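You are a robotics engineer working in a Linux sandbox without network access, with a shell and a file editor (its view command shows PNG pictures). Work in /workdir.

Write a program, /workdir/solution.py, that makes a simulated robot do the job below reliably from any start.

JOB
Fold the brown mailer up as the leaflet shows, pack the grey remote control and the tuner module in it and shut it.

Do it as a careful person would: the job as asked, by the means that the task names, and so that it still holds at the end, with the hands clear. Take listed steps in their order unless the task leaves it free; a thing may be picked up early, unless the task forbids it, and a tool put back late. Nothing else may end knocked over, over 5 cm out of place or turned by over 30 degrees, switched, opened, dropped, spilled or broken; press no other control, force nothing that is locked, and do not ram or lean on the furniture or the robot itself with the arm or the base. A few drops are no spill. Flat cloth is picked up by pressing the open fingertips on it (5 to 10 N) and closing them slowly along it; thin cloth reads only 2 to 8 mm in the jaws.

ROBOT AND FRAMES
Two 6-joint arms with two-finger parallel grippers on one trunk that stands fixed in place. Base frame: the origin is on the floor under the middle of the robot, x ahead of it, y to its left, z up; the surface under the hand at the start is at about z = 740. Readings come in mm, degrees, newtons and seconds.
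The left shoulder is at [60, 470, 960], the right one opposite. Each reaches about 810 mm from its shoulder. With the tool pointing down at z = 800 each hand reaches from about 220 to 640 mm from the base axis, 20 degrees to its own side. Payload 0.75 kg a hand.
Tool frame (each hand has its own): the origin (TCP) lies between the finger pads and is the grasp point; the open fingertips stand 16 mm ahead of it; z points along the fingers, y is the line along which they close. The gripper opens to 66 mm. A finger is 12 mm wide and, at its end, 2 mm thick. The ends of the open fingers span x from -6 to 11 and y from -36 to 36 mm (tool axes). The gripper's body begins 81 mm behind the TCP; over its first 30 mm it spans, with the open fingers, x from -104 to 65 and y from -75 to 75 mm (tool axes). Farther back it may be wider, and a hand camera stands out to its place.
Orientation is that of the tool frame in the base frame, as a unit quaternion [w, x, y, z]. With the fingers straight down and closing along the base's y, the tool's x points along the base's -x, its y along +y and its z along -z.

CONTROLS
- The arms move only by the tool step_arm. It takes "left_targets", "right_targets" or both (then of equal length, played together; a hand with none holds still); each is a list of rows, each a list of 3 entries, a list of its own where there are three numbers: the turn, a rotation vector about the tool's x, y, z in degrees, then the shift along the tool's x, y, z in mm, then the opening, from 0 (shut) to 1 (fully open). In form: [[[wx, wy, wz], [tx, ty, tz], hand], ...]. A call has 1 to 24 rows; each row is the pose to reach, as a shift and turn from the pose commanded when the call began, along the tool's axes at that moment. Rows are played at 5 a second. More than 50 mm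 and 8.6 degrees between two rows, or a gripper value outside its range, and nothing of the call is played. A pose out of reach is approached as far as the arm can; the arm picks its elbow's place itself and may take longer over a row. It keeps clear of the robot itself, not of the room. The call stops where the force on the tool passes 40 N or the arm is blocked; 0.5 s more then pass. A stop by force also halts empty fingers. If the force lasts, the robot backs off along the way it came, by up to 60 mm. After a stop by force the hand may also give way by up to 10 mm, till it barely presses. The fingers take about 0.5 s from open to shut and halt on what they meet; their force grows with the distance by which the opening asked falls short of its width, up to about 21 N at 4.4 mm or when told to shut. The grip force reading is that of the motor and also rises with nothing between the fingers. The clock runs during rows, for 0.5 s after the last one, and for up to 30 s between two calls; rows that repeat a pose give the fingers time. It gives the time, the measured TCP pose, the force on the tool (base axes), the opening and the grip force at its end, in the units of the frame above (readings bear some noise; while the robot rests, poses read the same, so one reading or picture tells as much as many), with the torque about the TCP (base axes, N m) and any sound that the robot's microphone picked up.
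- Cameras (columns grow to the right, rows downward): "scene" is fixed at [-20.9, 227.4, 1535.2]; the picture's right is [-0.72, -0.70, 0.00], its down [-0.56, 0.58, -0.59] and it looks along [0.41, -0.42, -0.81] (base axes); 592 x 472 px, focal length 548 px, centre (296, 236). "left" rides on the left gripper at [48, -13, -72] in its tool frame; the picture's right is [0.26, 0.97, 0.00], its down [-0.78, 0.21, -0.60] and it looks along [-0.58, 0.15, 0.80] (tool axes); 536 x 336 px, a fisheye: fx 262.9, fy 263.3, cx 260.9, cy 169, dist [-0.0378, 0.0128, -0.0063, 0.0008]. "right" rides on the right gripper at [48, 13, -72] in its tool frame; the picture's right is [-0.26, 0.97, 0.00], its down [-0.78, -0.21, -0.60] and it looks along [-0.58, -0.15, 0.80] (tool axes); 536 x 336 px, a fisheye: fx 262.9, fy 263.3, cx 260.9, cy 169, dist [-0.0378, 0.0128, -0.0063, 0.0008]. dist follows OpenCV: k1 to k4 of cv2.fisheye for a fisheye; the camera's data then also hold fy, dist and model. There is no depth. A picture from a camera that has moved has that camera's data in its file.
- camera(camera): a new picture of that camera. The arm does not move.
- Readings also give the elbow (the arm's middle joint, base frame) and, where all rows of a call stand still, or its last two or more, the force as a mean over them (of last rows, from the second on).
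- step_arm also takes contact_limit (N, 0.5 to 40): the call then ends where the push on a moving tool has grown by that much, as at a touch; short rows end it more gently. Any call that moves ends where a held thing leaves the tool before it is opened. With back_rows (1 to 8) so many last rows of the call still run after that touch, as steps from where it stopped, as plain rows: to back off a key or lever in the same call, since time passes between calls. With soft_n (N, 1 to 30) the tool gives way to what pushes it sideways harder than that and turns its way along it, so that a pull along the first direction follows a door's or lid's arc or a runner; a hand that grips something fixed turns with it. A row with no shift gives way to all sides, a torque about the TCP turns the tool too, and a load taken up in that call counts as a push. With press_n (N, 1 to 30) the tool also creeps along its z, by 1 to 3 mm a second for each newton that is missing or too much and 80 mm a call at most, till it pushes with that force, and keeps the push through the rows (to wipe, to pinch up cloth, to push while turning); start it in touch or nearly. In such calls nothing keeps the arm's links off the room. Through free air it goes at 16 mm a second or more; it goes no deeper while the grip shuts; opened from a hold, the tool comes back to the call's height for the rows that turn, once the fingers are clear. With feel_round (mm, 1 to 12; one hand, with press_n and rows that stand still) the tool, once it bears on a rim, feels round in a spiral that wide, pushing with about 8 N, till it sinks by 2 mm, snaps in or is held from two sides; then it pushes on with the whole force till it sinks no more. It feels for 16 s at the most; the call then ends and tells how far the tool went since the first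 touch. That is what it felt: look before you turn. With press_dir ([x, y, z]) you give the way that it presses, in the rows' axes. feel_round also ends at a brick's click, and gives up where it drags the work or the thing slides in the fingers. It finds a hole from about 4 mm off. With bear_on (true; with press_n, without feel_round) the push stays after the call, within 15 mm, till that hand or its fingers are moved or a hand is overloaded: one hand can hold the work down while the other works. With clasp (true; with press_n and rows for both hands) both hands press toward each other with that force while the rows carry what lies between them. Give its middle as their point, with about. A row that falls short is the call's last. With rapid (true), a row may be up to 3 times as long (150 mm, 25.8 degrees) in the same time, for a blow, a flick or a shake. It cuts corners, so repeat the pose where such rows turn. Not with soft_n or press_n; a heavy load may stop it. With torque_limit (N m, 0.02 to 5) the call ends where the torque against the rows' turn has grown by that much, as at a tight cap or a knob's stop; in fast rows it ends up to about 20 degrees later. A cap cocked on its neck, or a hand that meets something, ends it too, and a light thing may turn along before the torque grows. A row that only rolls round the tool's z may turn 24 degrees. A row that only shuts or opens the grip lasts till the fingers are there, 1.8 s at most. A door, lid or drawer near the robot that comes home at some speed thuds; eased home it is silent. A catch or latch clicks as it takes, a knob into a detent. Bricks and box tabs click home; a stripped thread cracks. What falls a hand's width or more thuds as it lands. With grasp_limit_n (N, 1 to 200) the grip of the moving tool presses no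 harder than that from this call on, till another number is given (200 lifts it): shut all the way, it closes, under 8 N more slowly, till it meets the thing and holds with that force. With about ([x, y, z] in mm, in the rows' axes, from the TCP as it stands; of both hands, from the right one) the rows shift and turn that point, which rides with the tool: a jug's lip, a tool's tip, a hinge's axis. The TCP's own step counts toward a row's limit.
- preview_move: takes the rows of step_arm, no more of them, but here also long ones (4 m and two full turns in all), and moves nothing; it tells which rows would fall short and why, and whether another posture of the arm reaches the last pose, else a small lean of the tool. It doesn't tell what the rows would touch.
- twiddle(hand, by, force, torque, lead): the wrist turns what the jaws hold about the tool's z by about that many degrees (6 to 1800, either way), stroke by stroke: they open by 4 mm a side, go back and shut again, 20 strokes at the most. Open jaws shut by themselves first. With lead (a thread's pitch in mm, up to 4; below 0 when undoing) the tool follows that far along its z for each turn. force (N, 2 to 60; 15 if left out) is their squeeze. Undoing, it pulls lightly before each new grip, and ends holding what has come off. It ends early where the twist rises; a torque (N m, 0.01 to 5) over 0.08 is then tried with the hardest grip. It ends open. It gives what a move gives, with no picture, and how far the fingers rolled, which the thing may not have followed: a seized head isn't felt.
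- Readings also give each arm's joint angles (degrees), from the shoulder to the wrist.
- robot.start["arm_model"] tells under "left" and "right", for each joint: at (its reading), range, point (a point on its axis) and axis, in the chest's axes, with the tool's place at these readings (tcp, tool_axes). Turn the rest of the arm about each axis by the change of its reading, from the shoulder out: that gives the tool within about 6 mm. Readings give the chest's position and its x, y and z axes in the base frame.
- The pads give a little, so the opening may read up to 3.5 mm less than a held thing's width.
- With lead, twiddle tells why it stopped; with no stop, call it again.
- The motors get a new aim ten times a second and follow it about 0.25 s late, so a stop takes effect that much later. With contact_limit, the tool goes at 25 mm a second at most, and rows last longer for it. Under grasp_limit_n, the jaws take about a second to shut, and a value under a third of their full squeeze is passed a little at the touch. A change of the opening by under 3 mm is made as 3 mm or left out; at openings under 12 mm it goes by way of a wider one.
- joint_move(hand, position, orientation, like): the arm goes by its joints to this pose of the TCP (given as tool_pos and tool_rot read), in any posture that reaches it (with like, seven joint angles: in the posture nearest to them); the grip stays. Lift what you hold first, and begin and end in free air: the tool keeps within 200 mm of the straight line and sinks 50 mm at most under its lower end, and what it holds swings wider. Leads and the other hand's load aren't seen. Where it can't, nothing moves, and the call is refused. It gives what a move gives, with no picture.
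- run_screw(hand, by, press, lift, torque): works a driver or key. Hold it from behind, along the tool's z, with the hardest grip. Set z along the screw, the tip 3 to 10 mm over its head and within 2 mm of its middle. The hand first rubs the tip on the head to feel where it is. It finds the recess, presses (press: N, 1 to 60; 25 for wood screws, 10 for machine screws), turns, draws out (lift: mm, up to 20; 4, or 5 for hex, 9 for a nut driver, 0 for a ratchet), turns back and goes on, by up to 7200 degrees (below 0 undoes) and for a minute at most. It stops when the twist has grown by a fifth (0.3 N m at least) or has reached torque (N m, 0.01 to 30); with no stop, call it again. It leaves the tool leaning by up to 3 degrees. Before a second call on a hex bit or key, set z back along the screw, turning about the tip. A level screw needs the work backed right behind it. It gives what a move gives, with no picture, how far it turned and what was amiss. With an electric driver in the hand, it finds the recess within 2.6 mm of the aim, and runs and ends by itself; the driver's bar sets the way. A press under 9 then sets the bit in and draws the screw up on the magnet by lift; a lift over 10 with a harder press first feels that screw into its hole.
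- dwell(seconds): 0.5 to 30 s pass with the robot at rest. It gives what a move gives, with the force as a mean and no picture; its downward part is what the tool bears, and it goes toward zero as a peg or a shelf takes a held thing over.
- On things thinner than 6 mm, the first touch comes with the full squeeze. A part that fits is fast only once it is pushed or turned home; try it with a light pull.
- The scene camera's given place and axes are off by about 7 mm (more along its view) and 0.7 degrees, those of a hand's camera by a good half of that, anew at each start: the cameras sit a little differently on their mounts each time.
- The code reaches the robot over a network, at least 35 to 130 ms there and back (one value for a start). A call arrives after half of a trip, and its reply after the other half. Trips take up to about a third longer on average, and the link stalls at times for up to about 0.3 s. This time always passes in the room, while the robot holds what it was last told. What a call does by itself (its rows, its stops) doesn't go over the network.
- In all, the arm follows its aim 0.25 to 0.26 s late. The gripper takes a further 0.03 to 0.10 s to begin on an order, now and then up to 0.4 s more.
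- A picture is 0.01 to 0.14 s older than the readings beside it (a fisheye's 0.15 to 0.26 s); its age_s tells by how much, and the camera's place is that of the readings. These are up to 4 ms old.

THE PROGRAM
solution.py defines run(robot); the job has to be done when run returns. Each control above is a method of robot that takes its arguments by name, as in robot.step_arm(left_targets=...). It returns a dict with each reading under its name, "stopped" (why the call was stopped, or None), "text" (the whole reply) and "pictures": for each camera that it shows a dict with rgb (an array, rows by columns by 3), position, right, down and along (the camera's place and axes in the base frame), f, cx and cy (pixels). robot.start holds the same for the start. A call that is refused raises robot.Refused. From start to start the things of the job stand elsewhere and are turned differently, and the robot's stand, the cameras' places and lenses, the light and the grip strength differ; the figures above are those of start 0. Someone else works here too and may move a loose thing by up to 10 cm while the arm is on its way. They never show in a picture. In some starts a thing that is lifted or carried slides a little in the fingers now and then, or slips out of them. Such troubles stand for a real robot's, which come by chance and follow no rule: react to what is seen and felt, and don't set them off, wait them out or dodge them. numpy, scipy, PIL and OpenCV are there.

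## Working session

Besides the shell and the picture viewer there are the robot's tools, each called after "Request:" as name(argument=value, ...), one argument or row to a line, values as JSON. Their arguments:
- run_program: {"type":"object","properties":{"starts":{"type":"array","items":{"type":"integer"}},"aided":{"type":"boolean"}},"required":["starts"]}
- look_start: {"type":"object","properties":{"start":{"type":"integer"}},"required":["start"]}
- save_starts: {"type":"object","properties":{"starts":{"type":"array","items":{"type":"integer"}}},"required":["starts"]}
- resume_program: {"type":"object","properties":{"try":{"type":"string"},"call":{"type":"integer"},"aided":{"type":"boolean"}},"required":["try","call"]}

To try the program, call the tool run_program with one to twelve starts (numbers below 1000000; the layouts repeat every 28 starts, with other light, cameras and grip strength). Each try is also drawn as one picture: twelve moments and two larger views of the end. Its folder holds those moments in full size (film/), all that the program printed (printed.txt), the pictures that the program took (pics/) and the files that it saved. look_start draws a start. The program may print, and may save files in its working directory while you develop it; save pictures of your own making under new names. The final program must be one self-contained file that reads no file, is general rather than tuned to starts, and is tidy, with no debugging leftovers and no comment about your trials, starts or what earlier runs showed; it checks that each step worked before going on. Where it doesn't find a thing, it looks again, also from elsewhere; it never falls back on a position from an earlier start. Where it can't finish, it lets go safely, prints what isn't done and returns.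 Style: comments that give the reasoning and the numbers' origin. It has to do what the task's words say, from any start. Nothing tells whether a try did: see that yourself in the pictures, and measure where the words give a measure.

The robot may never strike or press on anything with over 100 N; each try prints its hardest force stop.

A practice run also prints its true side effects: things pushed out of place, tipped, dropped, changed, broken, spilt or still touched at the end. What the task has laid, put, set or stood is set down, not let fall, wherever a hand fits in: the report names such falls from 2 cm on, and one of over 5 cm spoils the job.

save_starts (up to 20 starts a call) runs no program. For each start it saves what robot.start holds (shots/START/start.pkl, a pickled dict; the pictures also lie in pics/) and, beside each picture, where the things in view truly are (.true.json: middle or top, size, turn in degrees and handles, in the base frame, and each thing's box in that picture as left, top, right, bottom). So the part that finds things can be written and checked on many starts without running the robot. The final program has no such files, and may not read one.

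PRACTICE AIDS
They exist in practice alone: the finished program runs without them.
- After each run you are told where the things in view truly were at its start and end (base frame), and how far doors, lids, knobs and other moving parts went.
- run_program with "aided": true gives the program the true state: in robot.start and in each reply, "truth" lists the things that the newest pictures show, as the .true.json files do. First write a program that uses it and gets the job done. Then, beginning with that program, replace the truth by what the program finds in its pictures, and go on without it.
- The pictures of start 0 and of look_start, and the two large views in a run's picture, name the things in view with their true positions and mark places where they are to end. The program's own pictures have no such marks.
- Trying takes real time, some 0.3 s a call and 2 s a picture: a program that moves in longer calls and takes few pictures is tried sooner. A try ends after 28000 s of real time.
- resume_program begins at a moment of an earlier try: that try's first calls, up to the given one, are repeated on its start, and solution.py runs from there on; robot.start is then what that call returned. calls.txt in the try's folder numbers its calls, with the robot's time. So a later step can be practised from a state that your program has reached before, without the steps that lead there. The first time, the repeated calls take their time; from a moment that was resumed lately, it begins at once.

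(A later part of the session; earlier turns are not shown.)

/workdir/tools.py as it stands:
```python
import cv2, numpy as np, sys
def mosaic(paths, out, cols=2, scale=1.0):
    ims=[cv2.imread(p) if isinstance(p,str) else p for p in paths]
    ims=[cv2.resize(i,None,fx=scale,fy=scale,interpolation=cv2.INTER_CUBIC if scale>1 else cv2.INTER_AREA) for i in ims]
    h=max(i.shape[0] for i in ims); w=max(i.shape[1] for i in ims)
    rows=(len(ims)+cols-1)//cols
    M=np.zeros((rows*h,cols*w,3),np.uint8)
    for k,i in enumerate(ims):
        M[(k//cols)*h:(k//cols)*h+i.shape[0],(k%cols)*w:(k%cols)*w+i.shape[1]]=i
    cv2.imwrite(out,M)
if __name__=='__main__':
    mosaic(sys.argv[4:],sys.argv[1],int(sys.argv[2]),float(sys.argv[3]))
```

```bash
cd /workdir && cat src/a_head.py src/b_model.py src/d_arms.py
```

```text
"""Fold the brown mailer, pack the remote control and the tuner module, and shut the lid.

Units are mm, degrees and newtons. Poses are 4x4 matrices.

The mailer's own frame has its origin on the table under the middle of the floor panel, X toward
the lid, Y to the left and z up. Moves are written once, for the left hand on the left side, and
mirrored for the right hand.
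"""
import re
from collections import namedtuple
from contextlib import suppress

import cv2
import numpy as np
from scipy.ndimage import map_coordinates
from scipy.optimize import least_squares
from scipy.spatial.transform import Rotation

inv, norm = np.linalg.inv, np.linalg.norm
X_AXIS, Y_AXIS, Z_AXIS = np.eye(3)
TABLE = 740.0


class Trouble(Exception):
    """A move was stopped or cannot be made, or a step did not work."""


class Slipped(Trouble):
    """What the hand carried has left it."""


# ------------------------------------------------------------------------------------ geometry

def vec(*values):
    return np.array(values, float)


def cos_sin(angle):
    return np.cos(np.radians(angle)), np.sin(np.radians(angle))


def rot(axis, angle):
    """Turn about an axis (Rodrigues' formula)."""
    x, y, z = np.asarray(axis, float) / norm(axis)
    c, s = cos_sin(angle)
    K = vec((0, -z, y), (z, 0, -x), (-y, x, 0))
    return np.eye(3) + s * K + (1 - c) * K @ K


def from_rotvec(w):
    return Rotation.from_rotvec(w, degrees=True).as_matrix()


def to_rotvec(R):
    return Rotation.from_matrix(R).as_rotvec(degrees=True)


def pose(p=(0, 0, 0), R=np.eye(3)):
    T = np.eye(4)
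    T[:3, :3], T[:3, 3] = R, p
    return T


def from_six(v):
    """Pose from a shift and a rotation vector."""
    return pose(v[:3], from_rotvec(v[3:]))


def to_six(T):
    return np.r_[T[:3, 3], to_rotvec(T[:3, :3])]


def on_table(x, y, yaw):
    return pose((x, y, TABLE), rot(Z_AXIS, yaw))


def planar(v):
    """Shift in x and y, and turn about z."""
    return pose((v[0], v[1], 0), rot(Z_AXIS, v[2]))


def yaw_of(T):
    return np.degrees(np.arctan2(T[1, 0], T[0, 0]))


def apply(T, points):
    return np.asarray(points, float) @ T[:3, :3].T + T[:3, 3]


def turn_about(point, axis, angle):
    R = rot(axis, angle)
    return pose(vec(*point) - R @ vec(*point), R)


def blend(T0, T1, share):
    return T0 @ from_six(share * to_six(inv(T0) @ T1))


def gap(T0, T1):
    """Distance and angle between two poses."""
    d = to_six(inv(T0) @ T1)
    return norm(d[:3]), norm(d[3:])


def aim(heading, pitch, roll=0.0):
    """Tool axes for fingers that point along a heading and by pitch below level.

    With roll 0 the jaws are level and the hand's camera is underneath.
    """
    return rot(Z_AXIS, heading) @ rot(Y_AXIS, 90 + pitch) @ rot(Z_AXIS, roll)


def dense(corners, step):
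    """Points round a polygon, at most step apart."""
    corners = np.asarray(corners, float)
    return np.concatenate([np.linspace(a, b, int(norm(b - a) / step) + 1, endpoint=False)
                           for a, b in zip(corners, np.roll(corners, -1, 0))])


# ---------------------------------------------------------------------------- mailer and goods

CARD = 2.8                      # thickness of the corrugated card
HALF = CARD / 2
# Creases of the flat blank, as measured on it, in the mailer's frame.
WALL_X, LID_X, TUCK_X, END_X = 56.4, 117.6, 227.2, 282.0
EAR_Y, SIDE_Y, TOP_Y, WING_Y = 90.0, 93.3, 154.4, 82.4


def blank_panels():
    """name: (parent, a point on its crease, the crease's axis, outline); parents come first."""
    def both_sides(half):
        return half + [(x, -y) for x, y in reversed(half)]

    def both_ends(half):
        return half + [(-x, y) for x, y in reversed(half)]

    front = [(-107.5, .1), (-108.8, 5), (-112.5, 8.7), (-117.5, 10), (-117.5, EAR_Y), (-WALL_X, EAR_Y)]
    tuck = [(TUCK_X, 78.5), (260, 78.5), (268.4, 76.8), (275.6, 72), (280.3, 65), (END_X, 56.5)]
    ear = [(60.5, EAR_Y), (60.5, 140), (63, 143), (99.5, 143), (113.3, 118.5), (115.3, EAR_Y)]
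    inner = [(54, 161.2), (51, 221), (40, 221), (38, 224), (21, 224), (19, 221)]
    wing = [(120.7, WING_Y), (122.3, 92), (127.5, 103.5), (136.5, 114), (149.5, 125), (166, 135),
            (202.5, 135), (220.5, WING_Y)]
    panels = {
        'floor': (None, None, None, both_sides([(-WALL_X, SIDE_Y), (WALL_X, SIDE_Y)])),
        'front': ('floor', (-WALL_X, 0, 0), Y_AXIS, both_sides(front)),
        'back': ('floor', (WALL_X, 0, 0), -Y_AXIS, both_sides([(WALL_X, EAR_Y), (LID_X, EAR_Y)])),
        'lid': ('back', (LID_X, 0, 0), -Y_AXIS, both_sides([(LID_X, WING_Y), (TUCK_X, WING_Y)])),
        'tuck': ('lid', (TUCK_X, 0, 0), -Y_AXIS, both_sides(tuck))}
    for side, sign in (('left', 1), ('right', -1)):
        for name, parent, crease, outline in (
                ('front ear', 'front', EAR_Y, [(-x, y) for x, y in ear]),
                ('back ear', 'back', EAR_Y, ear),
                ('outer', 'floor', SIDE_Y, both_ends([(58, SIDE_Y), (58, TOP_Y)])),
                ('top', f'{side} outer', TOP_Y, both_ends([(54, TOP_Y), (54, 161.2)])),
                ('inner', f'{side} top', 161.2, both_ends(inner)),
                ('wing', 'lid', WING_Y, wing)):
            panels[f'{side} {name}'] = (parent, (0, sign * crease, 0), sign * X_AXIS,
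                                        [(x, sign * y) for x, y in outline])
    return panels


PANELS = blank_panels()
RIMS = {name: dense(panel[3], 4) for name, panel in PANELS.items()}
# Width, length and height; the tuner's plug, 12 mm long, is left out.
GOODS = {'tuner module': (40, 68, 17), 'remote control': (42, 132, 17)}


def panel_frames(angles):
    """Where each panel's middle plane goes, in the mailer's frame, at these crease angles."""
    frames = {'floor': pose((0, 0, HALF))}
    for name, (parent, point, axis, _) in PANELS.items():
        if parent:
            frames[name] = frames[parent] @ turn_about(point, axis, angles.get(name, 0.0))
    return frames


def mailer_faces(B, angles):
    """Both faces of every panel, as polygons in the room, for a mailer at pose B."""
    frames = panel_frames(angles)
    return [apply(B @ frames[name], np.c_[rim, np.full(len(rim), z)])
            for name, rim in RIMS.items() for z in (-HALF, HALF)]


def block_faces(T, size):
    """Faces of a block that stands at pose T with its width along x."""
    w, l, h = size[0] / 2, size[1] / 2, size[2]
    ring = [(w, l), (-w, l), (-w, -l), (w, -l)]
    faces = [[(*c, z) for c in ring] for z in (0, h)]
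    faces += [[(*a, 0), (*b, 0), (*b, h), (*a, h)] for a, b in zip(ring, ring[1:] + ring[:1])]
    return [apply(T, dense(face, 3)) for face in faces]



# ---------------------------------------------------------------------------------------- arms

# The links after each of the six moving joints, from the robot's arm model, and the joints' ranges
# (the wrist is kept on one side of straight, so that it never has to flip).
LINKS = vec((0, 0, 0), (59.4, 0, 299.9), (0, 0, 300), (0, 0, 0), (0, 0, 0), (0, 0, 199.8))
JOINT_MIN, JOINT_MAX = vec(-175, -104, 2, -175, 6, -175), vec(175, 70, 178, 175, 126, 175)
# Identified for these arms: degrees by which friction makes a joint trail its command, degrees by
# which it hangs under it for each N m of the arm's weight, and N m per degree with which it pulls.
JOINT_LAG = vec(.2, .6, .42, .2, .23, .2)
JOINT_SAG = vec(0, .13, .145, .6, .35, 0)
JOINT_STIFFNESS = vec(.75, 4.7, 4, .19, .7, .19)
# Likely sizes of the errors in the readings: joint zeros, the shoulder's place and tilt, the
# camera's place and tilt on the hand, and each joint's sag in degrees per N m.
ERROR_SIZES = vec(.7, .7, .7, 3, 3, 3, 8, 8, 8, .6, .6, .6, 3, 3, 6, .4, .4, .4, .01, .1, .15, .6, .4, .01)
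OPEN = 66.0
TIP = vec(2, 0, 16.5)           # where the shut fingertips meet, in the tool's axes
# Corners of a finger up to its widest part; y is counted outward from its pad.
FINGER = vec(*[(x, y, z) for xs, ys, z in (((-3, 8), (0, 2), 16.5), ((-17, 19), (4, 20), -20),
                                           ((-25, 26), (6, 25), -42)) for x in xs for y in ys])

# What a hand is to do: its true pose, its opening (0 to 1) and the force that it is to exert.
Row = namedtuple('Row', 'pose grip force', defaults=(np.zeros(3),))
# A row as the motors get it: the joint angles, their lead over friction, and the pose to command.
Order = namedtuple('Order', 'row joints lead command')


def joint_margin(q):
    return -180.0 if q is None else float(min((q - JOINT_MIN).min(), (JOINT_MAX - q).min()))


class Arm:
    """One arm: its kinematics, the errors of its readings, and its last order."""

    def __init__(self, name, sign, reply):
        self.name, self.sign = name, sign
        self.mirror = np.diag((1.0, sign, 1.0))
        self.shoulder = vec(60, 470 * sign, 960)
        self.axes = [-sign * Z_AXIS, Y_AXIS, Y_AXIS, -sign * Z_AXIS, Y_AXIS, -sign * Z_AXIS]
        camera_axes = vec((.256 * sign, -.775, -.577), (.967, .206 * sign, .153 * sign), (0, -.597, .802))
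        self.mount = pose((48, -12.8 * sign, -71.7), Rotation.from_matrix(camera_axes).as_matrix())
        self.errors = np.zeros(len(ERROR_SIZES))
        self.load = None        # the name of the good in the hand
        self.read(reply)
        self.stand(self.width / OPEN)

    def read(self, reply):
        self.joints = np.delete(reply[f'{self.name}_joint angles'], 2)      # the third is fixed
        turn = Rotation.from_quat(np.roll(reply[f'{self.name}_tool_rot'], -1))
        self.reading = pose(reply[f'{self.name}_tool_pos'], turn.as_matrix())
        self.width = reply[f'{self.name}_grip_width']

    def stand(self, grip):
        """At the start and after a stop, the robot's command is only roughly known: it is near the reading."""
        self.order = Order(Row(self.tool(), min(grip, 1.0)), self.joints, np.zeros(6), self.reading)
        self.command_known = False

    @property
    def row(self):
        return self.order.row

    def chain(self, q):
        """The tool's pose at these joint angles, and a point on and the way of each joint's axis."""
        p, R, points, axes = self.shoulder, np.eye(3), [], []
        for angle, axis, link in zip(q, self.axes, LINKS):
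            points.append(p)
            axes.append(R @ axis)
            R = R @ rot(axis, angle)
            p = p + R @ link
        return pose(p, R), np.array(points), np.array(axes)

    def solve(self, T):
        """Joint angles for a pose as it would read, or None if it is too far away."""
        wrist = T[:3, 3] - T[:3, :3] @ LINKS[5] - self.shoulder
        upper, fore, offset = norm(LINKS[1]), norm(LINKS[2]), np.arctan2(LINKS[1][0], LINKS[1][2])
        c = (wrist @ wrist - upper ** 2 - fore ** 2) / (2 * upper * fore)
        if abs(c) > 1:
            return None
        bend = np.arccos(c)
        lift = np.arctan2(norm(wrist[:2]), wrist[2]) - np.arctan2(fore * np.sin(bend), upper + fore * c)
        swing = np.arctan2(wrist[1], wrist[0])
        M = (rot(Z_AXIS, np.degrees(swing)) @ rot(Y_AXIS, np.degrees(lift + bend))).T @ T[:3, :3]
        return np.degrees([-self.sign * swing, lift - offset, bend + offset,
                           -self.sign * np.arctan2(M[1, 2], M[0, 2]), np.arccos(M[2, 2].clip(-1, 1)),
                           -self.sign * np.arctan2(M[2, 1], -M[2, 0])])

    def weights(self, q):
        """N m that the upper arm, forearm and hand (0.8, 0.75 and 0.9 kg) put on each joint."""
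        T, points, axes = self.chain(q)
        masses = ((1, .8, (points[1] + points[2]) / 2), (2, .75, .55 * points[2] + .45 * points[3]),
                  (4, .9, points[3] + 90 * T[:3, 2]))
        return sum(kg * 9.81e-3 * np.cross(middle - points, axes)[:, 2] * (np.arange(6) <= last)
                   for last, kg, middle in masses)

    def true_pose(self, q, errors, weights):
        """Where the tool is when the joints read q."""
        shoulder = pose(self.shoulder) @ from_six(errors[6:12]) @ pose(-self.shoulder)
        return shoulder @ self.chain(q + errors[:6] + weights * errors[18:])[0]

    def pose_at(self, q):
        return self.true_pose(q, self.errors, self.weights(q))

    def tool(self):
        """Where the tool is now. The pose reading is finer than the joint readings."""
        q = self.solve(self.reading)
        return self.pose_at(self.joints if q is None else q)

    def joints_for(self, T):
        """Joint readings at which the tool truly has pose T, or None."""
        guess = T
        for _ in range(3):
            q = self.solve(guess)
            if q is None:
                return None
            guess = guess @ inv(self.pose_at(q)) @ T
        return self.solve(guess)

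    def margin(self, T):
        """Degrees left to the nearest joint limit at pose T; negative if it is out of reach."""
        return joint_margin(self.joints_for(T))

    def next_order(self, last, row):
        """The order that brings the tool from the last one to a row.

        The joints are springs, so the command has to lie beyond the wanted pose: by their friction
        in the way they last moved, and by as much as they give under the wanted force and the weight.
        """
        q = self.joints_for(row.pose)
        if joint_margin(q) < 1 or abs(q - last.joints).max() > 100:
            raise Trouble(f'the {self.name} hand cannot reach {row.pose[:3, 3].round()}')
        lead = np.clip(last.lead + 4 * (q - last.joints), -JOINT_LAG, JOINT_LAG)
        T, points, axes = self.chain(q)
        give = np.cross(axes, apply(T, TIP) - points) @ row.force / 1000 / JOINT_STIFFNESS
        return Order(row, q, lead, self.chain(q + lead + give - JOINT_SAG * self.weights(q))[0])

    def line(self, rows, mm=30, deg=6):
        """Rows in straight lines through the given ones, at most mm and deg apart."""
        path, start = [], self.row.pose
        for row in rows:
            distance, angle = gap(start, row.pose)
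            n = int(max(distance / mm, angle / deg)) + 1
            path += [row._replace(pose=blend(start, row.pose, k / n)) for k in range(1, n + 1)]
            start = row.pose
        return path

    def swing(self, row):
        """Rows to a far pose with all joints turning evenly, which keeps them within their ranges."""
        start, end = self.order.joints, self.joints_for(row.pose)
        if joint_margin(end) < 1:
            raise Trouble(f'the {self.name} hand cannot reach {row.pose[:3, 3].round()}')
        shares = np.linspace(0, 1, int(abs(end - start).max() / 3) + 2)
        poses = [self.pose_at(start + s * (end - start)) for s in shares]
        steps = np.cumsum([0] + [max(gap(a, b) / vec(30, 6)) + 1e-6 for a, b in zip(poses, poses[1:])])
        shares = np.interp(np.linspace(0, steps[-1], int(steps[-1]) + 2)[1:], steps, shares)
        return [row._replace(pose=self.pose_at(start + s * (end - start))) for s in shares]


class Rig:
    """Moves both arms and takes pictures."""

    def __init__(self, robot):
        self.robot = robot
        self.arms = self.left, self.right = Arm('left', 1, robot.start), Arm('right', -1, robot.start)
        self.movers, self.clicks = [], 0

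    def other(self, arm):
        return self.right if arm is self.left else self.left

    @staticmethod
    def orders_for(paths):
        """Orders for paths played together, with rows put in between where a step is too long."""
        orders = {arm: [arm.order] for arm in paths}
        for i in range(max(map(len, paths.values()))):
            moves = {arm: (orders[arm][-1], arm.next_order(orders[arm][-1], path[min(i, len(path) - 1)]))
                     for arm, path in paths.items()}
            # The robot takes up to 50 mm and 8.6 degrees a row.
            n = 1 + int(max(max(*gap(a.command, b.command) / vec(42, 7.8), abs(b.joints - a.joints).max() / 14)
                            for a, b in moves.values()))
            for arm, (a, b) in moves.items():
                for share in np.arange(1, n) / n:
                    row = Row(blend(a.row.pose, b.row.pose, share), b.row.grip,
                              a.row.force + share * (b.row.force - a.row.force))
                    orders[arm].append(arm.next_order(orders[arm][-1], row))
                orders[arm].append(arm.next_order(orders[arm][-1], b.row) if n > 1 else b)
        return {arm: path[1:] for arm, path in orders.items()}

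    def play(self, paths, **options):
        """Play rows for one hand or both. Nothing moves unless all of them are within reach."""
        orders, stops = self.orders_for(paths), 0
        self.movers = list(paths)
        while all(orders.values()):
            targets = {}
            for arm, path in orders.items():
                steps = [to_six(inv(arm.order.command) @ order.command).tolist() for order in path[:24]]
                targets[f'{arm.name}_targets'] = [[s[3:], s[:3], float(o.row.grip)] for s, o in zip(steps, path)]
            reply = self.robot.step_arm(**targets, **options)
            self.clicks += str(reply.get('heard')).count('click')
            for arm in self.arms:
                arm.read(reply)
            if reply['stopped']:
                stops += 1
                orders = self.after_stop(reply['stopped'], orders, stops)
                continue
            for arm, path in orders.items():
                arm.order, orders[arm] = path[:24][-1], path[24:]
            if any('out of reach' in key for key in reply):
                for arm in orders:
                    arm.stand(arm.row.grip)
                raise Trouble('the robot would not go all the way')

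    def after_stop(self, why, orders, stops):
        """Orders for the rest of a move that was cut short, if it is safe to go on.

        That is so when card has slid out of the jaws, or when the other hand, which only holds the
        mailer down, felt a jolt. Any stop ends that hand's push, so the push is taken up again.
        """
        row, hand = re.search(r'row (\d+)', why), re.search(r'\((left|right) hand', why)
        done = int(row[1]) if row else 1
        holders = [arm for arm in self.arms if arm not in orders]
        harmless = stops < 4 and ('left the tool' in why or hand and hand[1] in [arm.name for arm in holders])
        slipped = 'left the tool' in why and any(arm.load for arm in orders)
        orders = {arm: path[min(done, len(path)) - 1:] for arm, path in orders.items()}
        wanted = {**{arm: arm.order for arm in holders}, **{arm: path[0] for arm, path in orders.items()}}
        for arm, order in wanted.items():
            arm.stand(order.row.grip)
        for arm in wanted if harmless and not slipped else holders:
            self.pin_command(arm, wanted[arm])
        if slipped or not harmless:
            raise (Slipped if slipped else Trouble)(why)
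        return self.orders_for({arm: [order.row for order in path] for arm, path in orders.items()})

    def pin_command(self, arm, order):
        """step_arm only takes steps from a command that it does not tell; joint_move sets it outright."""
        if arm.command_known:
            return
        turn = np.roll(Rotation.from_matrix(order.command[:3, :3]).as_quat(), 1)
        try:
            reply = self.robot.joint_move(hand=arm.name, position=order.command[:3, 3].tolist(),
                                          orientation=turn.tolist(), like=np.insert(arm.joints, 2, 0).tolist())
        except self.robot.Refused:
            return      # the next far move tries again
        for each in self.arms:
            each.read(reply)
            if reply['stopped']:
                each.stand(each.row.grip)
        if not reply['stopped']:
            arm.order, arm.command_known = order, True

    def trace(self, arm, rows, **options):
        self.play({arm: list(rows)}, **options)

    def go(self, arm, *rows, mm=30, deg=6, wait=0, **options):
        """Straight lines through rows, then wait so many rows for the arm or the fingers."""
        self.trace(arm, arm.line(rows, mm, deg) + [rows[-1]] * wait, **options)

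    def travel(self, arm, row, wait=0):
        """A far move through free air."""
        self.trace(arm, arm.swing(row) + [row] * wait)
        self.pin_command(arm, arm.order)

    def grip(self, arm, opening, **options):
        """Move only the fingers; three rows give them their half second."""
        self.trace(arm, [arm.row._replace(grip=opening)] * 3, **options)

    def press(self, arm, *forces):
        """Push down with these forces, one a row."""
        self.trace(arm, [arm.row._replace(force=-force * Z_AXIS) for force in forces])

    def rise(self, arm, height, **options):
        self.go(arm, Row(pose(height * Z_AXIS) @ arm.row.pose, arm.row.grip), **options)

    def back_out(self, arm):
        """Let go and get clear from wherever a move ended: back along the tapered fingers, then up."""
        grip = min((arm.width + 16) / OPEN, 1.0)
        self.trace(arm, [Row(arm.tool(), grip)] * 3, grasp_limit_n=200)
        for way in (-arm.row.pose[:3, 2], Z_AXIS):
            rows = []
            for distance in range(12, 85, 12):
                T = pose(distance * way) @ arm.row.pose
                if T[2, 3] > TABLE + 250 or arm.margin(T) < 3:
                    break
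                rows.append(Row(T, grip))
            if rows:
                self.trace(arm, rows)

    def park(self, *arms):
        """Open hands, pointing down, high up and 330 mm to their own side."""
        self.play({arm: arm.swing(Row(pose((330, 330 * arm.sign, 1000), aim(-20 * arm.sign, 90)), 1.0))
                   for arm in arms})
        for arm in arms:
            self.pin_command(arm, arm.order)

    def look(self, arm=None):
        """A view from a hand's camera, or from the scene camera."""
        name = arm.name if arm else 'scene'
        picture = self.robot.camera(camera=name)['pictures'][name]
        if not arm:
            return View(picture, stated_pose(picture))
        arm.reading = stated_pose(picture) @ inv(arm.mount)
        mount = arm.mount @ from_six(arm.errors[12:18])
        fingers = [apply(inv(mount), (FINGER + (0, arm.width / 2, 0)) * (1, side, 1)) for side in (1, -1)]
        return View(picture, arm.tool() @ mount, fingers)
```

```bash
cd /workdir && cat lidsim4.py lidopt4.py; cat dry2.py | head -60; ls runs | tail -12
```

```text
"""2D quasi-static model of tuck_in with trims; parameters per particle."""
import numpy as np,re
np.set_printoptions(precision=2,suppress=True,linewidth=200)
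H=np.array([56.4,62.6]); L=109.6; T=54.8
def dirs(a): return np.stack([-np.sin(a),np.cos(a)],-1),np.stack([-np.cos(a),-np.sin(a)],-1)
def place(lam,tau,r,name):
    d,n=dirs(np.radians(lam))
    if name=='A': return H+r*d,n,d
    e,m=dirs(np.radians(lam+tau)); return H+L*d+r*e,m,e
C=np.array([[5.5,.3],[.3,1.8]]); K=np.linalg.inv(C)
# p: lid,tuck,rB,offB,NB,tB,rA,offA,NA,dlidA,trimA,trimB
def sim(parts,G,e,noise=0,steps=500,seed=0,until=50,first=2,follow=1,tR=.5):
    g=np.random.default_rng(seed); kl,kt,mu,mt,cs,W,extra=G.T; N=len(G); k=[kl*57.3,kt*57.3]
    xb=np.zeros(N); xa=xb.copy(); ang=[np.full(N,np.radians(parts[0][0])),np.full(N,np.radians(parts[0][1]+g.normal(size=N)*2))]; pl=[a.copy() for a in ang]
    def want(p):
        A,n,_=place(p[0]+p[9],0,p[6],'A'); B,m,d=place(p[0],p[1],p[2],'B'); return [A-p[7]*n,B-p[3]*m],[C@(p[8]*n),C@(p[4]*m-p[5]*d)],n
    trim=[np.zeros((N,2)),np.zeros((N,2))]; w,ff,_=want(parts[0]); last=[w[i]+ff[i]+e[i] for i in(0,1)]; P=[x.copy() for x in last]
    anc=[np.zeros(N),np.zeros(N)]; cross=np.full(N,np.nan); tmax=np.zeros(N); rmax=np.zeros(N); gap=np.full(N,99.); wa=np.zeros(N); out=[]
    cr=lambda a,b:a[:,0]*b[:,1]-a[:,1]*b[:,0]
    e=[x.copy() for x in e]; e0=[x.copy() for x in e]; bias=g.normal(size=N)*1.5; eb=g.normal(size=N)*1.3
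    for ip,p in enumerate(parts[1:]):
        w,ff,nA=want(p); goal=[w[i]+ff[i]+e[i]+trim[i]+g.normal(size=(N,2))*noise*(1,.7) for i in(0,1)]
        for s in range(steps):
            u=min(1,(s+1)/steps*1.25); h=H+np.c_[xb,0*xb]; d,n=dirs(ang[0]); c=h+L*d; d2,n2=dirs(ang[0]+ang[1])
            Ft=0; M=[-k[0]*(ang[0]-pl[0]),-k[1]*(ang[1]-pl[1])]; R=[]; NN=[]
            for i,(o,dd,nn) in enumerate(((h,d,n),(c,d2,n2))):
                v=P[i]-o; r=(v*dd).sum(1); pen=(v*nn).sum(1)
                if i: pen=pen+extra*np.clip((ang[0]+ang[1]-2.2)/.8,0,1)-.4*np.maximum(r-T,0)
                Nn=4*np.maximum(pen,0)*((r>0)&(pen<8)); anc[i]=np.clip(anc[i],r-mu*Nn/3,r+mu*Nn/3); F=Nn[:,None]*nn+(3*(r-anc[i]))[:,None]*dd
                if i: v=v-np.maximum(r-T,0)[:,None]*dd; M[1]=M[1]+cr(v,F); rmax=np.maximum(rmax,r*(Nn>0))
                Ft=Ft+F; M[0]=M[0]+cr(o+v-h,F); R.append(r); NN.append(Nn)
                P[i]=P[i]+.12*((last[i]+u*(goal[i]-last[i])-P[i])@K/cs[:,None]-F)
            x=P[1][:,0]-xb+57; gap=np.minimum(gap,P[1][:,1]+np.where(x>0,.6*x,-x)-66)
            tip=c+T*d2; low=tip[:,1]<63; cross=np.where(np.isnan(cross)&low,tip[:,0]-xb+53.6,np.where(low,cross,np.nan))
            Nn=4*np.maximum(-53.6+xb-tip[:,0],0)*(low&(cross>0)); wa=np.clip(wa,tip[:,1]-.45*Nn/3,tip[:,1]+.45*Nn/3); F=np.c_[Nn,3*(wa-tip[:,1])]
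            M[0]+=cr(tip-h,F); M[1]+=cr(tip-c,F)
            lim=mt*np.maximum(W-Ft[:,1],0)/3; xa=np.clip(xa,xb-lim,xb+lim); xb=xb+.08*(Ft[:,0]+3*(xa-xb))
            ang[0]=np.minimum(ang[0]+.1*M[0]/125**2,1.59); ang[1]=ang[1]+.1*M[1]/50**2
            for i in(0,1): pl[i]=np.maximum(pl[i],.58*(ang[i]-.2094))
            tmax=np.maximum(tmax,np.degrees(ang[1]))
        last=goal; sh=[w[i]+e[i]-P[i] for i in(0,1)]
        out.append(np.c_[np.degrees(ang[0]),np.degrees(ang[1]),xb,-sh[1]-trim[1],-sh[0]-trim[0],R[1],R[0],NN[1],NN[0]])
        if ip+1>=first and p[0]<=until:
            dl=np.radians(p[0]+p[9]+bias+g.normal(size=N)*.7)-ang[0]; shift=np.c_[(xb if follow>1 or ip+1==first else x1)+eb+g.normal(size=N)*.5-e0[1][:,0],0*xb]*(follow>0); x1=xb.copy() if ip+1==first else x1; e=[e0[0]+shift*(follow!=3),e0[1]+shift]
            trim=[trim[0]+p[10]*(dl*p[6])[:,None]*nA,trim[1]+p[11]*sh[1]]
        else: trim=[trim[0]+tR*(p[7]==0)*(p[10]>0)*(until==0)*(sh[0]@nA)[:,None]*nA,trim[1]+p[11]*sh[1]]
    return dict(tr=np.array(out),gap=gap,cross=cross,tmax=tmax,xb=xb,rmax=rmax,lam=np.degrees(ang[0]))
def split(rows,n):
    rows=np.array(rows,float); out=[rows[:1]]
    for a,b,k in zip(rows,rows[1:],n): x=np.linspace(a,b,k+1)[1:]; x[:,10:]=b[10:]; out.append(x)
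    return np.concatenate(out)
def show(parts,o):
    for p,t in zip(parts[1:],o['tr']):
        q=lambda j:'%4.0f[%3.0f %3.0f]'%tuple(np.percentile(t[:,j],(50,2,98)))
        print('%3.0f %3.0f: lid'%(p[0]+p[9],p[1]),q(0),'tuck',q(1),'x',q(2),'rB',q(7),'NB %.1f/%.1f NA %.1f/%.1f'%(np.median(t[:,9]),p[4],np.median(t[:,10]),p[8]))
def report(o):
    c=o['cross']; r=lambda x,*q:np.nanpercentile(x,q).round(); print('in %.3f'%np.mean(c>0),'cross',r(c,1,50),'none',np.isnan(c).sum(),'tmax',r(o['tmax'],1,50,99),'xb',r(o['xb'],1,50,99),'lam',r(o['lam'],1,50),'rmax',r(o['rmax'],50,99),'gap',r(o['gap'],1,50))
from lidsim4 import *
from lidopt3 import world
def design(t0=66,rA=34,rA2=None,rB=42,l1=20,t1=100,l2=28,t2=114,l3=42,t3=120,t4=120,r4=35,fB=1.,fA=1.1,tA=.6,tB=.5,lE=77,zE=72):
    def row(l,t,r,offA=0,ta=tA,tb=tB,dl=0,offB=0,load=1):
        ra=np.interp(l,(l1,l3),(rA,rA2 or rA)); NB=1.5*min(t-t0,.42*t+7)/r; NA=max(2*min(l+dl,.42*(l+dl)+7)-NB*(r+L*np.cos(np.radians(t))),0)/ra
        return (l,t,r,offB,NB*fB*.85*load,0,ra,offA,NA*fA*.85*(offA==0),dl,ta,tb)
    rE=62.6+L*np.cos(np.radians(70))-zE; ra=rA2 or rA
    rows=[row(0,t0,rB,60,0,offB=7),row(l1*.7,(t0+t1)/2,rB,40,0),row(l1,t1,rB,20,0),row(l1,t1,rB,0,0,0),row(l2,t2,rB),row(l3,t3,rB),row(57,t4,(rB+r4)/2),row(63,t4,r4),row(70,t4-6,rE)]
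    a=list(row(70,t4-12,rE,dl=lE-70,ta=0,tb=0,load=.8)); a[8]+=40/ra; b=list(row(70,100,rE,dl=lE-67,ta=0,tb=0,offB=30,load=0)); b[8]=190/ra; c=list(b); c[9]=20; c[8]=300/ra
    return split(rows+[a,b,c],(1,1,1,2,2,2,1,1,1,1,1))
def run(N=400,s=1.15,sh=False,until=0,follow=0,**k):
    G,e=world(N,1,s); p=design(**k); o=sim(p,G,e,noise=1.2,steps=400,until=until,follow=follow)
    if sh: show(p,o)
    print(k,until,follow,end=' '); report(o); return o
if __name__=='__main__':
  for t0 in(53,66):
    for rA in(32,40,48):
        for u,f in((0,0),(45,0),(45,1),(45,2),(45,3)): run(t0=t0,rA=rA,until=u,follow=f)
"""dry2.py first_step B.x B.y yaw [leaf]: kinematic run of solution.py with clearances."""
import sys,pickle,os,inspect
import numpy as np
from scipy.spatial import cKDTree
exec(open('/workdir/solution.py').read())
def _box(x,y,z,step=7.):
    ax=[np.linspace(a,b,max(2,int((b-a)/step)+1)) for a,b in(x,y,z)]; G=np.stack(np.meshgrid(*ax,indexing='ij'),-1); m=np.zeros(G.shape[:3],bool)
    m[[0,-1]]=True; m[:,[0,-1]]=True; m[:,:,[0,-1]]=True; return G[m]
def _finger(z0,z1):
    out=[]
    for z in np.arange(z0,z1,-4.):
        yi=np.interp(-z,[-16.5,50,74],[0,7,8]); yo=np.interp(-z,[-16.5,20,40,74],[2,20,25,26]); xa=np.interp(-z,[-16.5,42,56],[-3,-25,-19]); xb=np.interp(-z,[-16.5,42,56],[8,26,20])
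        out.append(_box((xa,xb),(yi,yo),(z,z+.01),6.))
    return np.concatenate(out)
FT=_finger(16.5,-82)
BODY=np.concatenate([_box((-19,19),(-75,75),(-98,-81)),_box((-37,12),(-18,18),(-134,-87)),_box((-68,-37),(-12,12),(-134,-118)),
    apply(pose((-87,0,-117),rot((0,1,0),25)),_box((-23,23),(-22,22),(-13,13))),_box((-30,38),(-30,30),(-225,-134),12)])
def shape(a,g):
    cam=np.concatenate([_box((44,65),(-13*a.sign-13,-13*a.sign+13),(-92,-70)),_box((20,46),(-13*a.sign-6,-13*a.sign+6),(-90,-84))])
    return np.concatenate([(FT+[0,33*g,0])*[1,s,1] for s in(1,-1)]),np.concatenate([BODY,cam])
def poly_dist(P,poly):
    poly=np.array(poly,float); a=poly; e=np.roll(poly,-1,0)-a; d=P[:,None,:2]-a; t=np.clip((d*e).sum(-1)/(e*e).sum(-1),0,1)
    r=norm(d-t[...,None]*e,axis=-1).min(1)
    cr=((a[:,1]>P[:,None,1])!=((a+e)[:,1]>P[:,None,1]))&(d[...,0]<e[:,0]*d[...,1]/np.where(e[:,1]==0,1e-9,e[:,1]))
    return np.hypot(np.where(cr.sum(1)%2,0,r),P[:,2])-1.4
LEAF=float(os.environ.get('LEAF',640)); WIDE=float(os.environ.get('WIDE',300))
class Refused(Exception): pass
class Fake:
    Refused=Refused
    def __init__(s,start):
        s.start=start; s.r=dict(start); s.arms={h:Arm(h,k,start) for h,k in(('left',1),('right',-1))}; s.T={h:a.reading for h,a in s.arms.items()}; s.rows=0; s.calls=0
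    def step_arm(s,left_targets=None,right_targets=None,**k):
        s.calls+=1; s.rows+=len(left_targets or right_targets)
        for h,rows in(('left',left_targets),('right',right_targets)):
            if rows is None: continue
            assert len(rows)<=24; prev=np.eye(4)
            for w,t,g in rows:
                D=pose(t,from_rotvec(w)); d,a=gap(prev,D); prev=D; assert d<=50 and a<=8.6 and 0<=g<=1,(d,a,g)
                q=s.arms[h].solve(s.T[h]@D); assert joint_margin(q)>0,('limit',q)
            s.T[h]=T=s.T[h]@D; s.r=dict(s.r); s.r[h+'_tool_pos']=T[:3,3].tolist(); s.r[h+'_tool_rot']=np.roll(Rotation.from_matrix(T[:3,:3]).as_quat(),1).tolist(); s.r[h+'_joint angles']=np.insert(q,2,0).tolist(); s.r[h+'_grip_width']=66*g if g else 2 if any(f.function=='hold_front' for f in inspect.stack(0)) else 40
        return s.r
    def joint_move(s,**k): return s.r
    def check(s,b,orders,who):
        free=any(f.function in('travel','park','scan_table') for f in inspect.stack(0)[:6]); n=len(next(iter(orders.values()))); worst={}; F=panel_frames(b.angles)
        def low(k,v): worst[k]=min(worst.get(k,1e9),v)
        for i in sorted({*range(0,n,2),n-1}):
            rows={a:orders[a][i].row if a in orders else a.row for a in b.arms}; W={a:[apply(r.pose,p) for p in shape(a,r.grip)] for a,r in rows.items()}
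            for a in orders:
                h=a.name[0]; P=np.concatenate(W[a]); Q=P[abs(P[:,1])<200]
                if len(Q): low(h+'leaf',((LEAF-Q[:,0])*.866+(Q[:,2]-740)*.5).min()-10)
                low(h+'deck',np.hypot(np.maximum(P[:,0]-185,0),np.maximum(P[:,2]-833,0)).min()-8); low(h+'table',W[a][1][:,2].min()-765)
                Q=P[P[:,2]<860]
                if len(Q) and h=='l': low('wide',WIDE-Q[:,1].max())
                low(h+'joint',joint_margin(orders[a][i].joints)-8)
                if b.B is not None:
                  for name in PANELS:
                    Q=apply(inv(b.B@F[name]),P if free else W[a][1]); Q=Q[abs(Q[:,2])<15]
                    if len(Q): low(h+('~' if free else 'body ')+short(name),poly_dist(Q,PANELS[name][3]).min()-(10 if free else 4))
            low('hands',cKDTree(np.concatenate(W[b.left])).query(np.concatenate(W[b.right])[::2],distance_upper_bound=60)[0].min()-15)
        bad=' '.join(f'{k}:{v:.0f}' for k,v in worst.items() if v<0)
097_start43
098_start43
099_start43
100_start43
101_start36
101_start46
101_start48
101_start52
101_start56
101_start57
102_start52
103_start48
```

```bash
cd /workdir && tail -60 runs/103_start48/say.txt | cut -c1-170; cat sv.py | head -30; sed -n 60,100p dry2.py; cat lidopt3.py | head -20
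```

```text
#500 . shut_lid:5 l [-41.5 148.9 189.8] e [-2 -1  0] F [-5  7  0] w 65.9 o 6 front=90 back=90 lfear=90 lbear=90 lout=90 ltop=92 linn=88 lwin=93 rfear=90 rtop=91 rinn=88 r
#501 SURVEY shut_lid:5 l True n221 s0.78 e0.14 B [360. -36.  -0.] off [-0.3  1.7  0.8] lfear=82/90 rbear=82/90
#502 . shut_lid:6 l [-29.6 368.1 243.5] e [3 1 0] F [ 6 -3  0] w 65.9 o 5 
#503 . tuck_in:30 l [ 46.5  98.6 234.9] e [ 0 -1  0] F [-6  7 -2] w 0.0 o 4 
#504 . tuck_in:32 l [ 39.3  -0.  215. ] e [0 0 2] F [-9 14 -5] w 0.0 o 4 
#505 . tuck_in:32 l [ 35.3   0.3 199.6] e [ 2  0 -6] F [ 11 -19   2] w 0.0 o 4 
#506 . tuck_in:34 l [ -0.9  -0.  176.8] e [ 5  0 -2] F [  8 -15   2] w 0.0 o 3 lid=13 tuck=71
#507 . tuck_in:34 l [-24.5  -1.1 148.5] e [6 1 1] F [  5 -11   3] w 0.0 o 4 lid=27 tuck=87
#509 . tuck_in:36 r [ 66.1 129.7 164.8] e [0 1 1] F [-8  3  0] w 0.0 o 8 
#510 . tuck_in:38 r [ 64.7  -2.9 105.9] e [-1 -2  2] F [-6  6  2] w 0.0 o 8 tuck=85
#511 . tuck_in:38 r [53.6 -3.1 95.4] e [-2 -2 -4] F [10 -8 -4] w 0.0 o 7 
#512 . tuck_in:38 r [48.3 -2.  93.2] e [-1 -1 -4] F [10 -7 -3] w 0.0 o 6 
#516 . tuck_in:42 l [-34.4  -1.7 133.3] e [ 4 -1  3] F [  2 -10   3] w 0.0 o 13 lid=37 tuck=88 B[364 -39   0]
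#516 . tuck_in:42 r [42.7 -3.  91.4] e [-4 -2 -4] F [10 -7 -4] w 0.0 o 11 
#517 . tuck_in:42 l [-36.6  -2.  118.5] e [ 2 -2  3] F [-1 -6  4] w 0.0 o 14 lid=45 tuck=94 B[370 -40   0]
#517 . tuck_in:42 r [41.2 -2.3 90.7] e [-4 -1 -4] F [12 -7 -3] w 0.0 o 7 
#521 . tuck_in:42 l [-38.4  -1.8 109.4] e [ 2 -3  4] F [-3 -1  6] w 0.0 o 6 lid=50 B[373 -40   0]
#521 . tuck_in:42 r [40.  -1.3 89.3] e [-3  0 -4] F [ 5 -3 -3] w 0.0 o 6 
#522 . tuck_in:42 l [-40.   -1.5  99.3] e [ 0 -3  4] F [-3 -2  4] w 0.0 o 14 lid=56 B[375 -39   0]
#522 . tuck_in:42 r [38.  -1.4 87.3] e [-2  0 -4] F [12 -7 -1] w 0.0 o 5 
#526 . tuck_in:42 l [-40.8  -1.5  90.3] e [ 1 -4  5] F [-3 -2  5] w 0.0 o 11 lid=59 tuck=98
#526 . tuck_in:42 r [36.8 -0.8 85.6] e [-1  0 -3] F [10 -5  0] w 0.0 o 5 
#527 . tuck_in:42 l [-43.5  -0.8  79.6] e [ 1 -4  4] F [-5  0  3] w 0.0 o 13 lid=63
#527 . tuck_in:42 r [32.4  1.2 84.8] e [ 3  3 -2] F [12 -6  0] w 0.0 o 6 
#531 . tuck_in:42 l [-44.5   0.7  75.3] e [ 4 -2  5] F [-3 -2  3] w 0.0 o 10 lid=78 tuck=66 B[379 -40   0]
#531 . tuck_in:42 r [21.6  2.7 78.3] e [ 0  5 -7] F [10 -4 -2] w 0.0 o 4 
#532 . tuck_in:42 l [-44.1   0.9  69.3] e [ 9 -2  6] F [-2 -2  4] w 0.0 o 8 lid=81 tuck=61 B[381 -39  -1]
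#532 . tuck_in:42 r [19.   2.2 75.9] e [-2  4 -7] F [ 8 -4  1] w 0.0 o 5 
#533 . tuck_in:44 l [-45.2   6.5  65.3] e [14  5  2] F [ 2 -5  0] w 0.0 o 5 lid=85 tuck=54
#533 . tuck_in:44 r [16.1  3.  72.2] e [-4  5 -8] F [ 4 -1  4] w 0.0 o 5 
#534 . tuck_in:45 l [-101.4   -2.    67. ] e [ 1  0 -4] F [  2 -10  -5] w 0.0 o 10 tuck=48 B[379 -40  -1]
#534 . tuck_in:45 r [15.9  3.4 71.3] e [-4  5 -5] F [-2  2 10] w 0.0 o 11 
#535 . tuck_in:47 r [16.5 -2.2 70.8] e [2 0 3] F [0 0 5] w 0.0 o 9 lid=87 tuck=39 B[380 -36  -1]
#536 . tuck_in:48 l [-101.4   -1.4  156.9] e [ 1  0 -4] F [ 1  0 -6] w 0.0 o 5 lid=52 tuck=42 B[376 -37  -1]
#536 . tuck_in:48 r [ 14.9  -1.7 154.9] e [ 1  0 -3] F [ 0  0 -6] w 0.0 o 5 
#538 . tuck_in:49 l [-31.5 367.1 242.8] e [ 1  0 -1] F [ 7 -3  0] w 65.7 o 7 
#538 . tuck_in:49 r [-29.8 294.3 244.4] e [1 0 1] F [ 7 -4  1] w 65.9 o 7 
#539 . check_lid:2 r [  0.6 170.6 119.4] e [ 1  1 -1] F [ 1 -1  4] w 65.9 o 6 
#541 . check_lid:2 r [-60.2 168.5 110.8] e [ 0 -2  1] F [ 6 -4 -2] w 65.9 o 5 
#543 . check_lid:2 r [ 39.9 171.  109.3] e [ 0  1 -1] F [-7  2  1] w 65.9 o 4 
#545 . check_lid:2 r [ -0.2 149.2  99.8] e [ 0 -1  0] F [ 6 -3 -2] w 65.9 o 4 
#547 . check_lid:3 r [-29.6 294.8 244.7] e [1 0 1] F [ 2  0 -5] w 65.9 o 4 
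#549 . check_lid:3 r [-40.8 149.6 189.7] e [-1  0  0] F [-5  5  0] w 65.9 o 3 
#550 SURVEY check_lid:3 r True n244 s1.00 e0.12 B [375. -36.  -1.] off [-0.5  1.2 -0.3] front=82/91 lid=52/52 tuck=60/42 lfear=82/90
#550 TROUBLE ['shut_lid:1840', 'check_lid:2047', 'check_lid:1828'] Trouble('the lid did not stay shut')
#550 FAIL ['attempt:1904', '_retreat:2019'] KeyError('strict')
"""sv.py run[_start] calls... : sheet of logged views with overlays (yellow: estimate, red: truth)"""
import sys,glob,pickle,os
exec(''.join(open(f).read() for f in sorted(glob.glob('/workdir/src/[a-c]_*.py'))))
from tools import mosaic
np.set_printoptions(precision=1,suppress=True,linewidth=200)
def rd(r): 
    n,_,s=str(r).partition('_'); return sorted(glob.glob(f'/workdir/runs/{int(n):03d}_start{s or "*"}'))[0]
def load(r): return pickle.load(open(rd(r)+'/log.pkl','rb'))
def view(e):
    v=View(e['picture'],e['camera']); m=e['seen'].astype(np.float32)*v.seen; v.seen=m
    for k in('mat','card','grey','card_only','ground','green'): setattr(v,k,getattr(v,k)*m)
    return v
def draw(im,v,faces,col,k):
    for f in faces:
        if (apply(inv(v.camera),f)[:,2]>3).all(): cv2.polylines(im,[(((v.project(f)+.5)*k-.5)*16).astype(np.int32)],True,col,1,cv2.LINE_AA,4)
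def image(e,mode='o',k=1):
    v=view(e); im=np.clip(e['picture']['rgb'][...,::-1].astype(float)**.8*3.2,0,255).astype(np.uint8)
    if 'c' in mode: im=(np.dstack([v.grey,v.mat+v.grey*.6,v.card])*255).clip(0,255).astype(np.uint8)
    im=cv2.resize(im,None,fx=k,fy=k,interpolation=cv2.INTER_CUBIC if k>1 else cv2.INTER_AREA)
    if 't' in mode and e['tB'] is not None: draw(im,v,mailer_faces(e['tB'],e['tang'])[1::2],(0,0,255),k)
    if 'o' in mode and e['B'] is not None: draw(im,v,mailer_faces(e.get('fitB',e['B']),e.get('fit',e['angles']))[1::2],(0,255,255),k)
    cv2.putText(im,f"{e['n']}{e['cam'][0]}",(3,14),0,.5,(0,255,255),1); return im
if __name__=='__main__':
    ims=[]; mode=os.environ.get('M','o'); k=float(os.environ.get('K',1))
    for a in sys.argv[1:]:
        r,_,c=a.partition(':'); L=load(r); ims+=[image(e,mode,k) for e in L if not c or str(e['n']) in c.split(',')]
    mosaic(ims,'/workdir/v/a.png',int(os.environ.get('C',3)),1)
        bad=' '.join(f'{k}:{v:.0f}' for k,v in worst.items() if v<0)
        if bad: print('  ',who,[f.function for f in inspect.stack(0) if f.function in [x.__name__ for x,_ in STEPS]],bad)
    def prepare(s,b,names,first):
        b.B=on_table(*map(float,sys.argv[2:5])); b.room=LEAF; b.home=on_table(min(WORK_X,LEAF-END_X-8),-10,0)
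        k=names.index(sys.argv[1]); A=b.angles; b.left_edge=float(os.environ.get('EDGE',280))
        if k>names.index('prepare_right'): A.update({n:86. for n in A if 'ear' in n}); A.update({n:20. for n in A if 'inner' in n})
        if k>names.index('tilt_back'): A.update(back=16.)
        if k>names.index('tilt_front'): A.update(front=22.)
        if k>names.index('fold_right'): A.update(front=88.,back=88.)
        for side in('left','right'):
            if k>names.index('fold_'+side): A.update({n:90. for n in A if n.startswith(side) and 'wing' not in n})
        if k>names.index('crease_right'): A.update({'tuck':54.,'right wing':91.})
        if k>names.index('crease_left'): A.update({'left wing':91.})
        A['lid']=float(os.environ.get('LID',0)); b.goods={'tuner module':on_table(500,230,50),'remote control':on_table(420,-370,80)}; b.park(*b.arms)
        return names.index(sys.argv[1])
Bench.look=lambda b,arm=None:None
Bench.measure=lambda *a:True
def _sight(b,arm,sights):
    for x,y,z,hd,p,r in sights:
        R=arm.mirror@aim(hd,p,r)@arm.mirror; T=max([pose(b.B[:3,3]+arm.mirror@(x,y+k,z)-R@TIP,R) for k in(0,40,80,120)],key=lambda T:min(arm.margin(T),10))
        b.travel(arm,Row(T,1.))
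    b.park(arm); return True
Bench.sight_blank=_sight; Bench.find_blank=lambda b:None
class Good: share=1
locate_goods=lambda b,*a:scan_table(b)
find_block=lambda v,size,*a:(1,SPY[1].goods['tuner module' if size[0]==40 else 'remote control'])
fit_block=lambda v,T,size:(T,Good)
XS=[21,-8,-21,-33,-18,25,25]
def find_inside(b,v,name,r): return XS.pop(0)
def clear_table(b): pass
_seat=seat_tabs
def seat_tabs(b,arm): _seat(b,arm); b.clicks=2
_out=outside
def outside(b,arm,name,r,lid,tuck,R,force=0.,off=0.):
    b.angles['lid']=lid
    if name=='tuck': b.angles['tuck']=tuck
    return _out(b,arm,name,r,lid,tuck,R,0.,off)
if os.environ.get('AGAIN'):
    _ls=lock_side
    def lock_side(b,arm):
        b.angles.update({arm.name+' outer':50.,arm.name+' top':45.,arm.name+' inner':62.}); _ls(b,arm)
from lidsim3 import *
import sys
def world(N,seed,s=1):
    g=np.random.default_rng(seed); rn=lambda *sh:np.clip(g.normal(size=(N,*sh)),-2.4,2.4)
    G=np.c_[2*np.exp(.18*rn()),1.5*np.exp(.15*rn()),g.uniform(.02,.3,N),g.uniform(.22,.4,N),.87*np.exp(.12*rn()),np.exp(.1*rn()),np.full(N,3.)]
    return G,[rn(2)*(3*s,2.3*s),rn(2)*(3*s,2.3*s)]
def design(rA=38,rB=40,l1=24,t1=92,l2=28,t2=110,l3=42,t3=119,t4=119,r4=35,fB=1.,fA=1.,tA=.6,tB=.6,lE=77,zE=72):
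    def row(l,t,r,offA=0,ta=tA,tb=tB,dl=0,offB=0,load=1):
        NB=1.5*max(t-53,0)/r if t<112 else 1.5*(.42*t+12)/r; NA=max(2*min(l+dl,.42*(l+dl)+7)-NB*(r+L*np.cos(np.radians(t))),0)/rA
        return (l,t,r,offB,NB*fB*.85*load,0,rA,offA,NA*fA*.85*(offA==0),dl,ta,tb)
    rE=62.6+L*np.cos(np.radians(70))-zE
    rows=[row(0,53,rB,60,0,offB=7),row(l1*.55,72,rB,40,0),row(l1,t1,rB,20,0),row(l1,t1,rB,0,tA,0),row(l2,t2,rB),row(l3,t3,rB),row(57,t4,(rB+r4)/2),row(63,t4,r4),row(70,t4-6,rE)]
    a=list(row(70,t4-12,rE,dl=lE-70,ta=0,tb=0,load=.8)); a[8]+=1; b=list(row(70,100,rE,dl=lE-67,ta=0,tb=0,offB=30,load=0)); b[8]=5; c=list(b); c[9]=20; c[8]=9
    return split(rows+[a,b,c],(1,1,1,2,2,2,1,1,1,1,1))
def run(N=400,s=1.15,sh=False,**k):
    G,e=world(N,1,s); p=design(**k); o=sim(p,G,e,noise=1.2,steps=400)
    if sh: show(p,o)
    print(k,end=' '); report(o); return o
if __name__=='__main__':
    run(sh=True)
```

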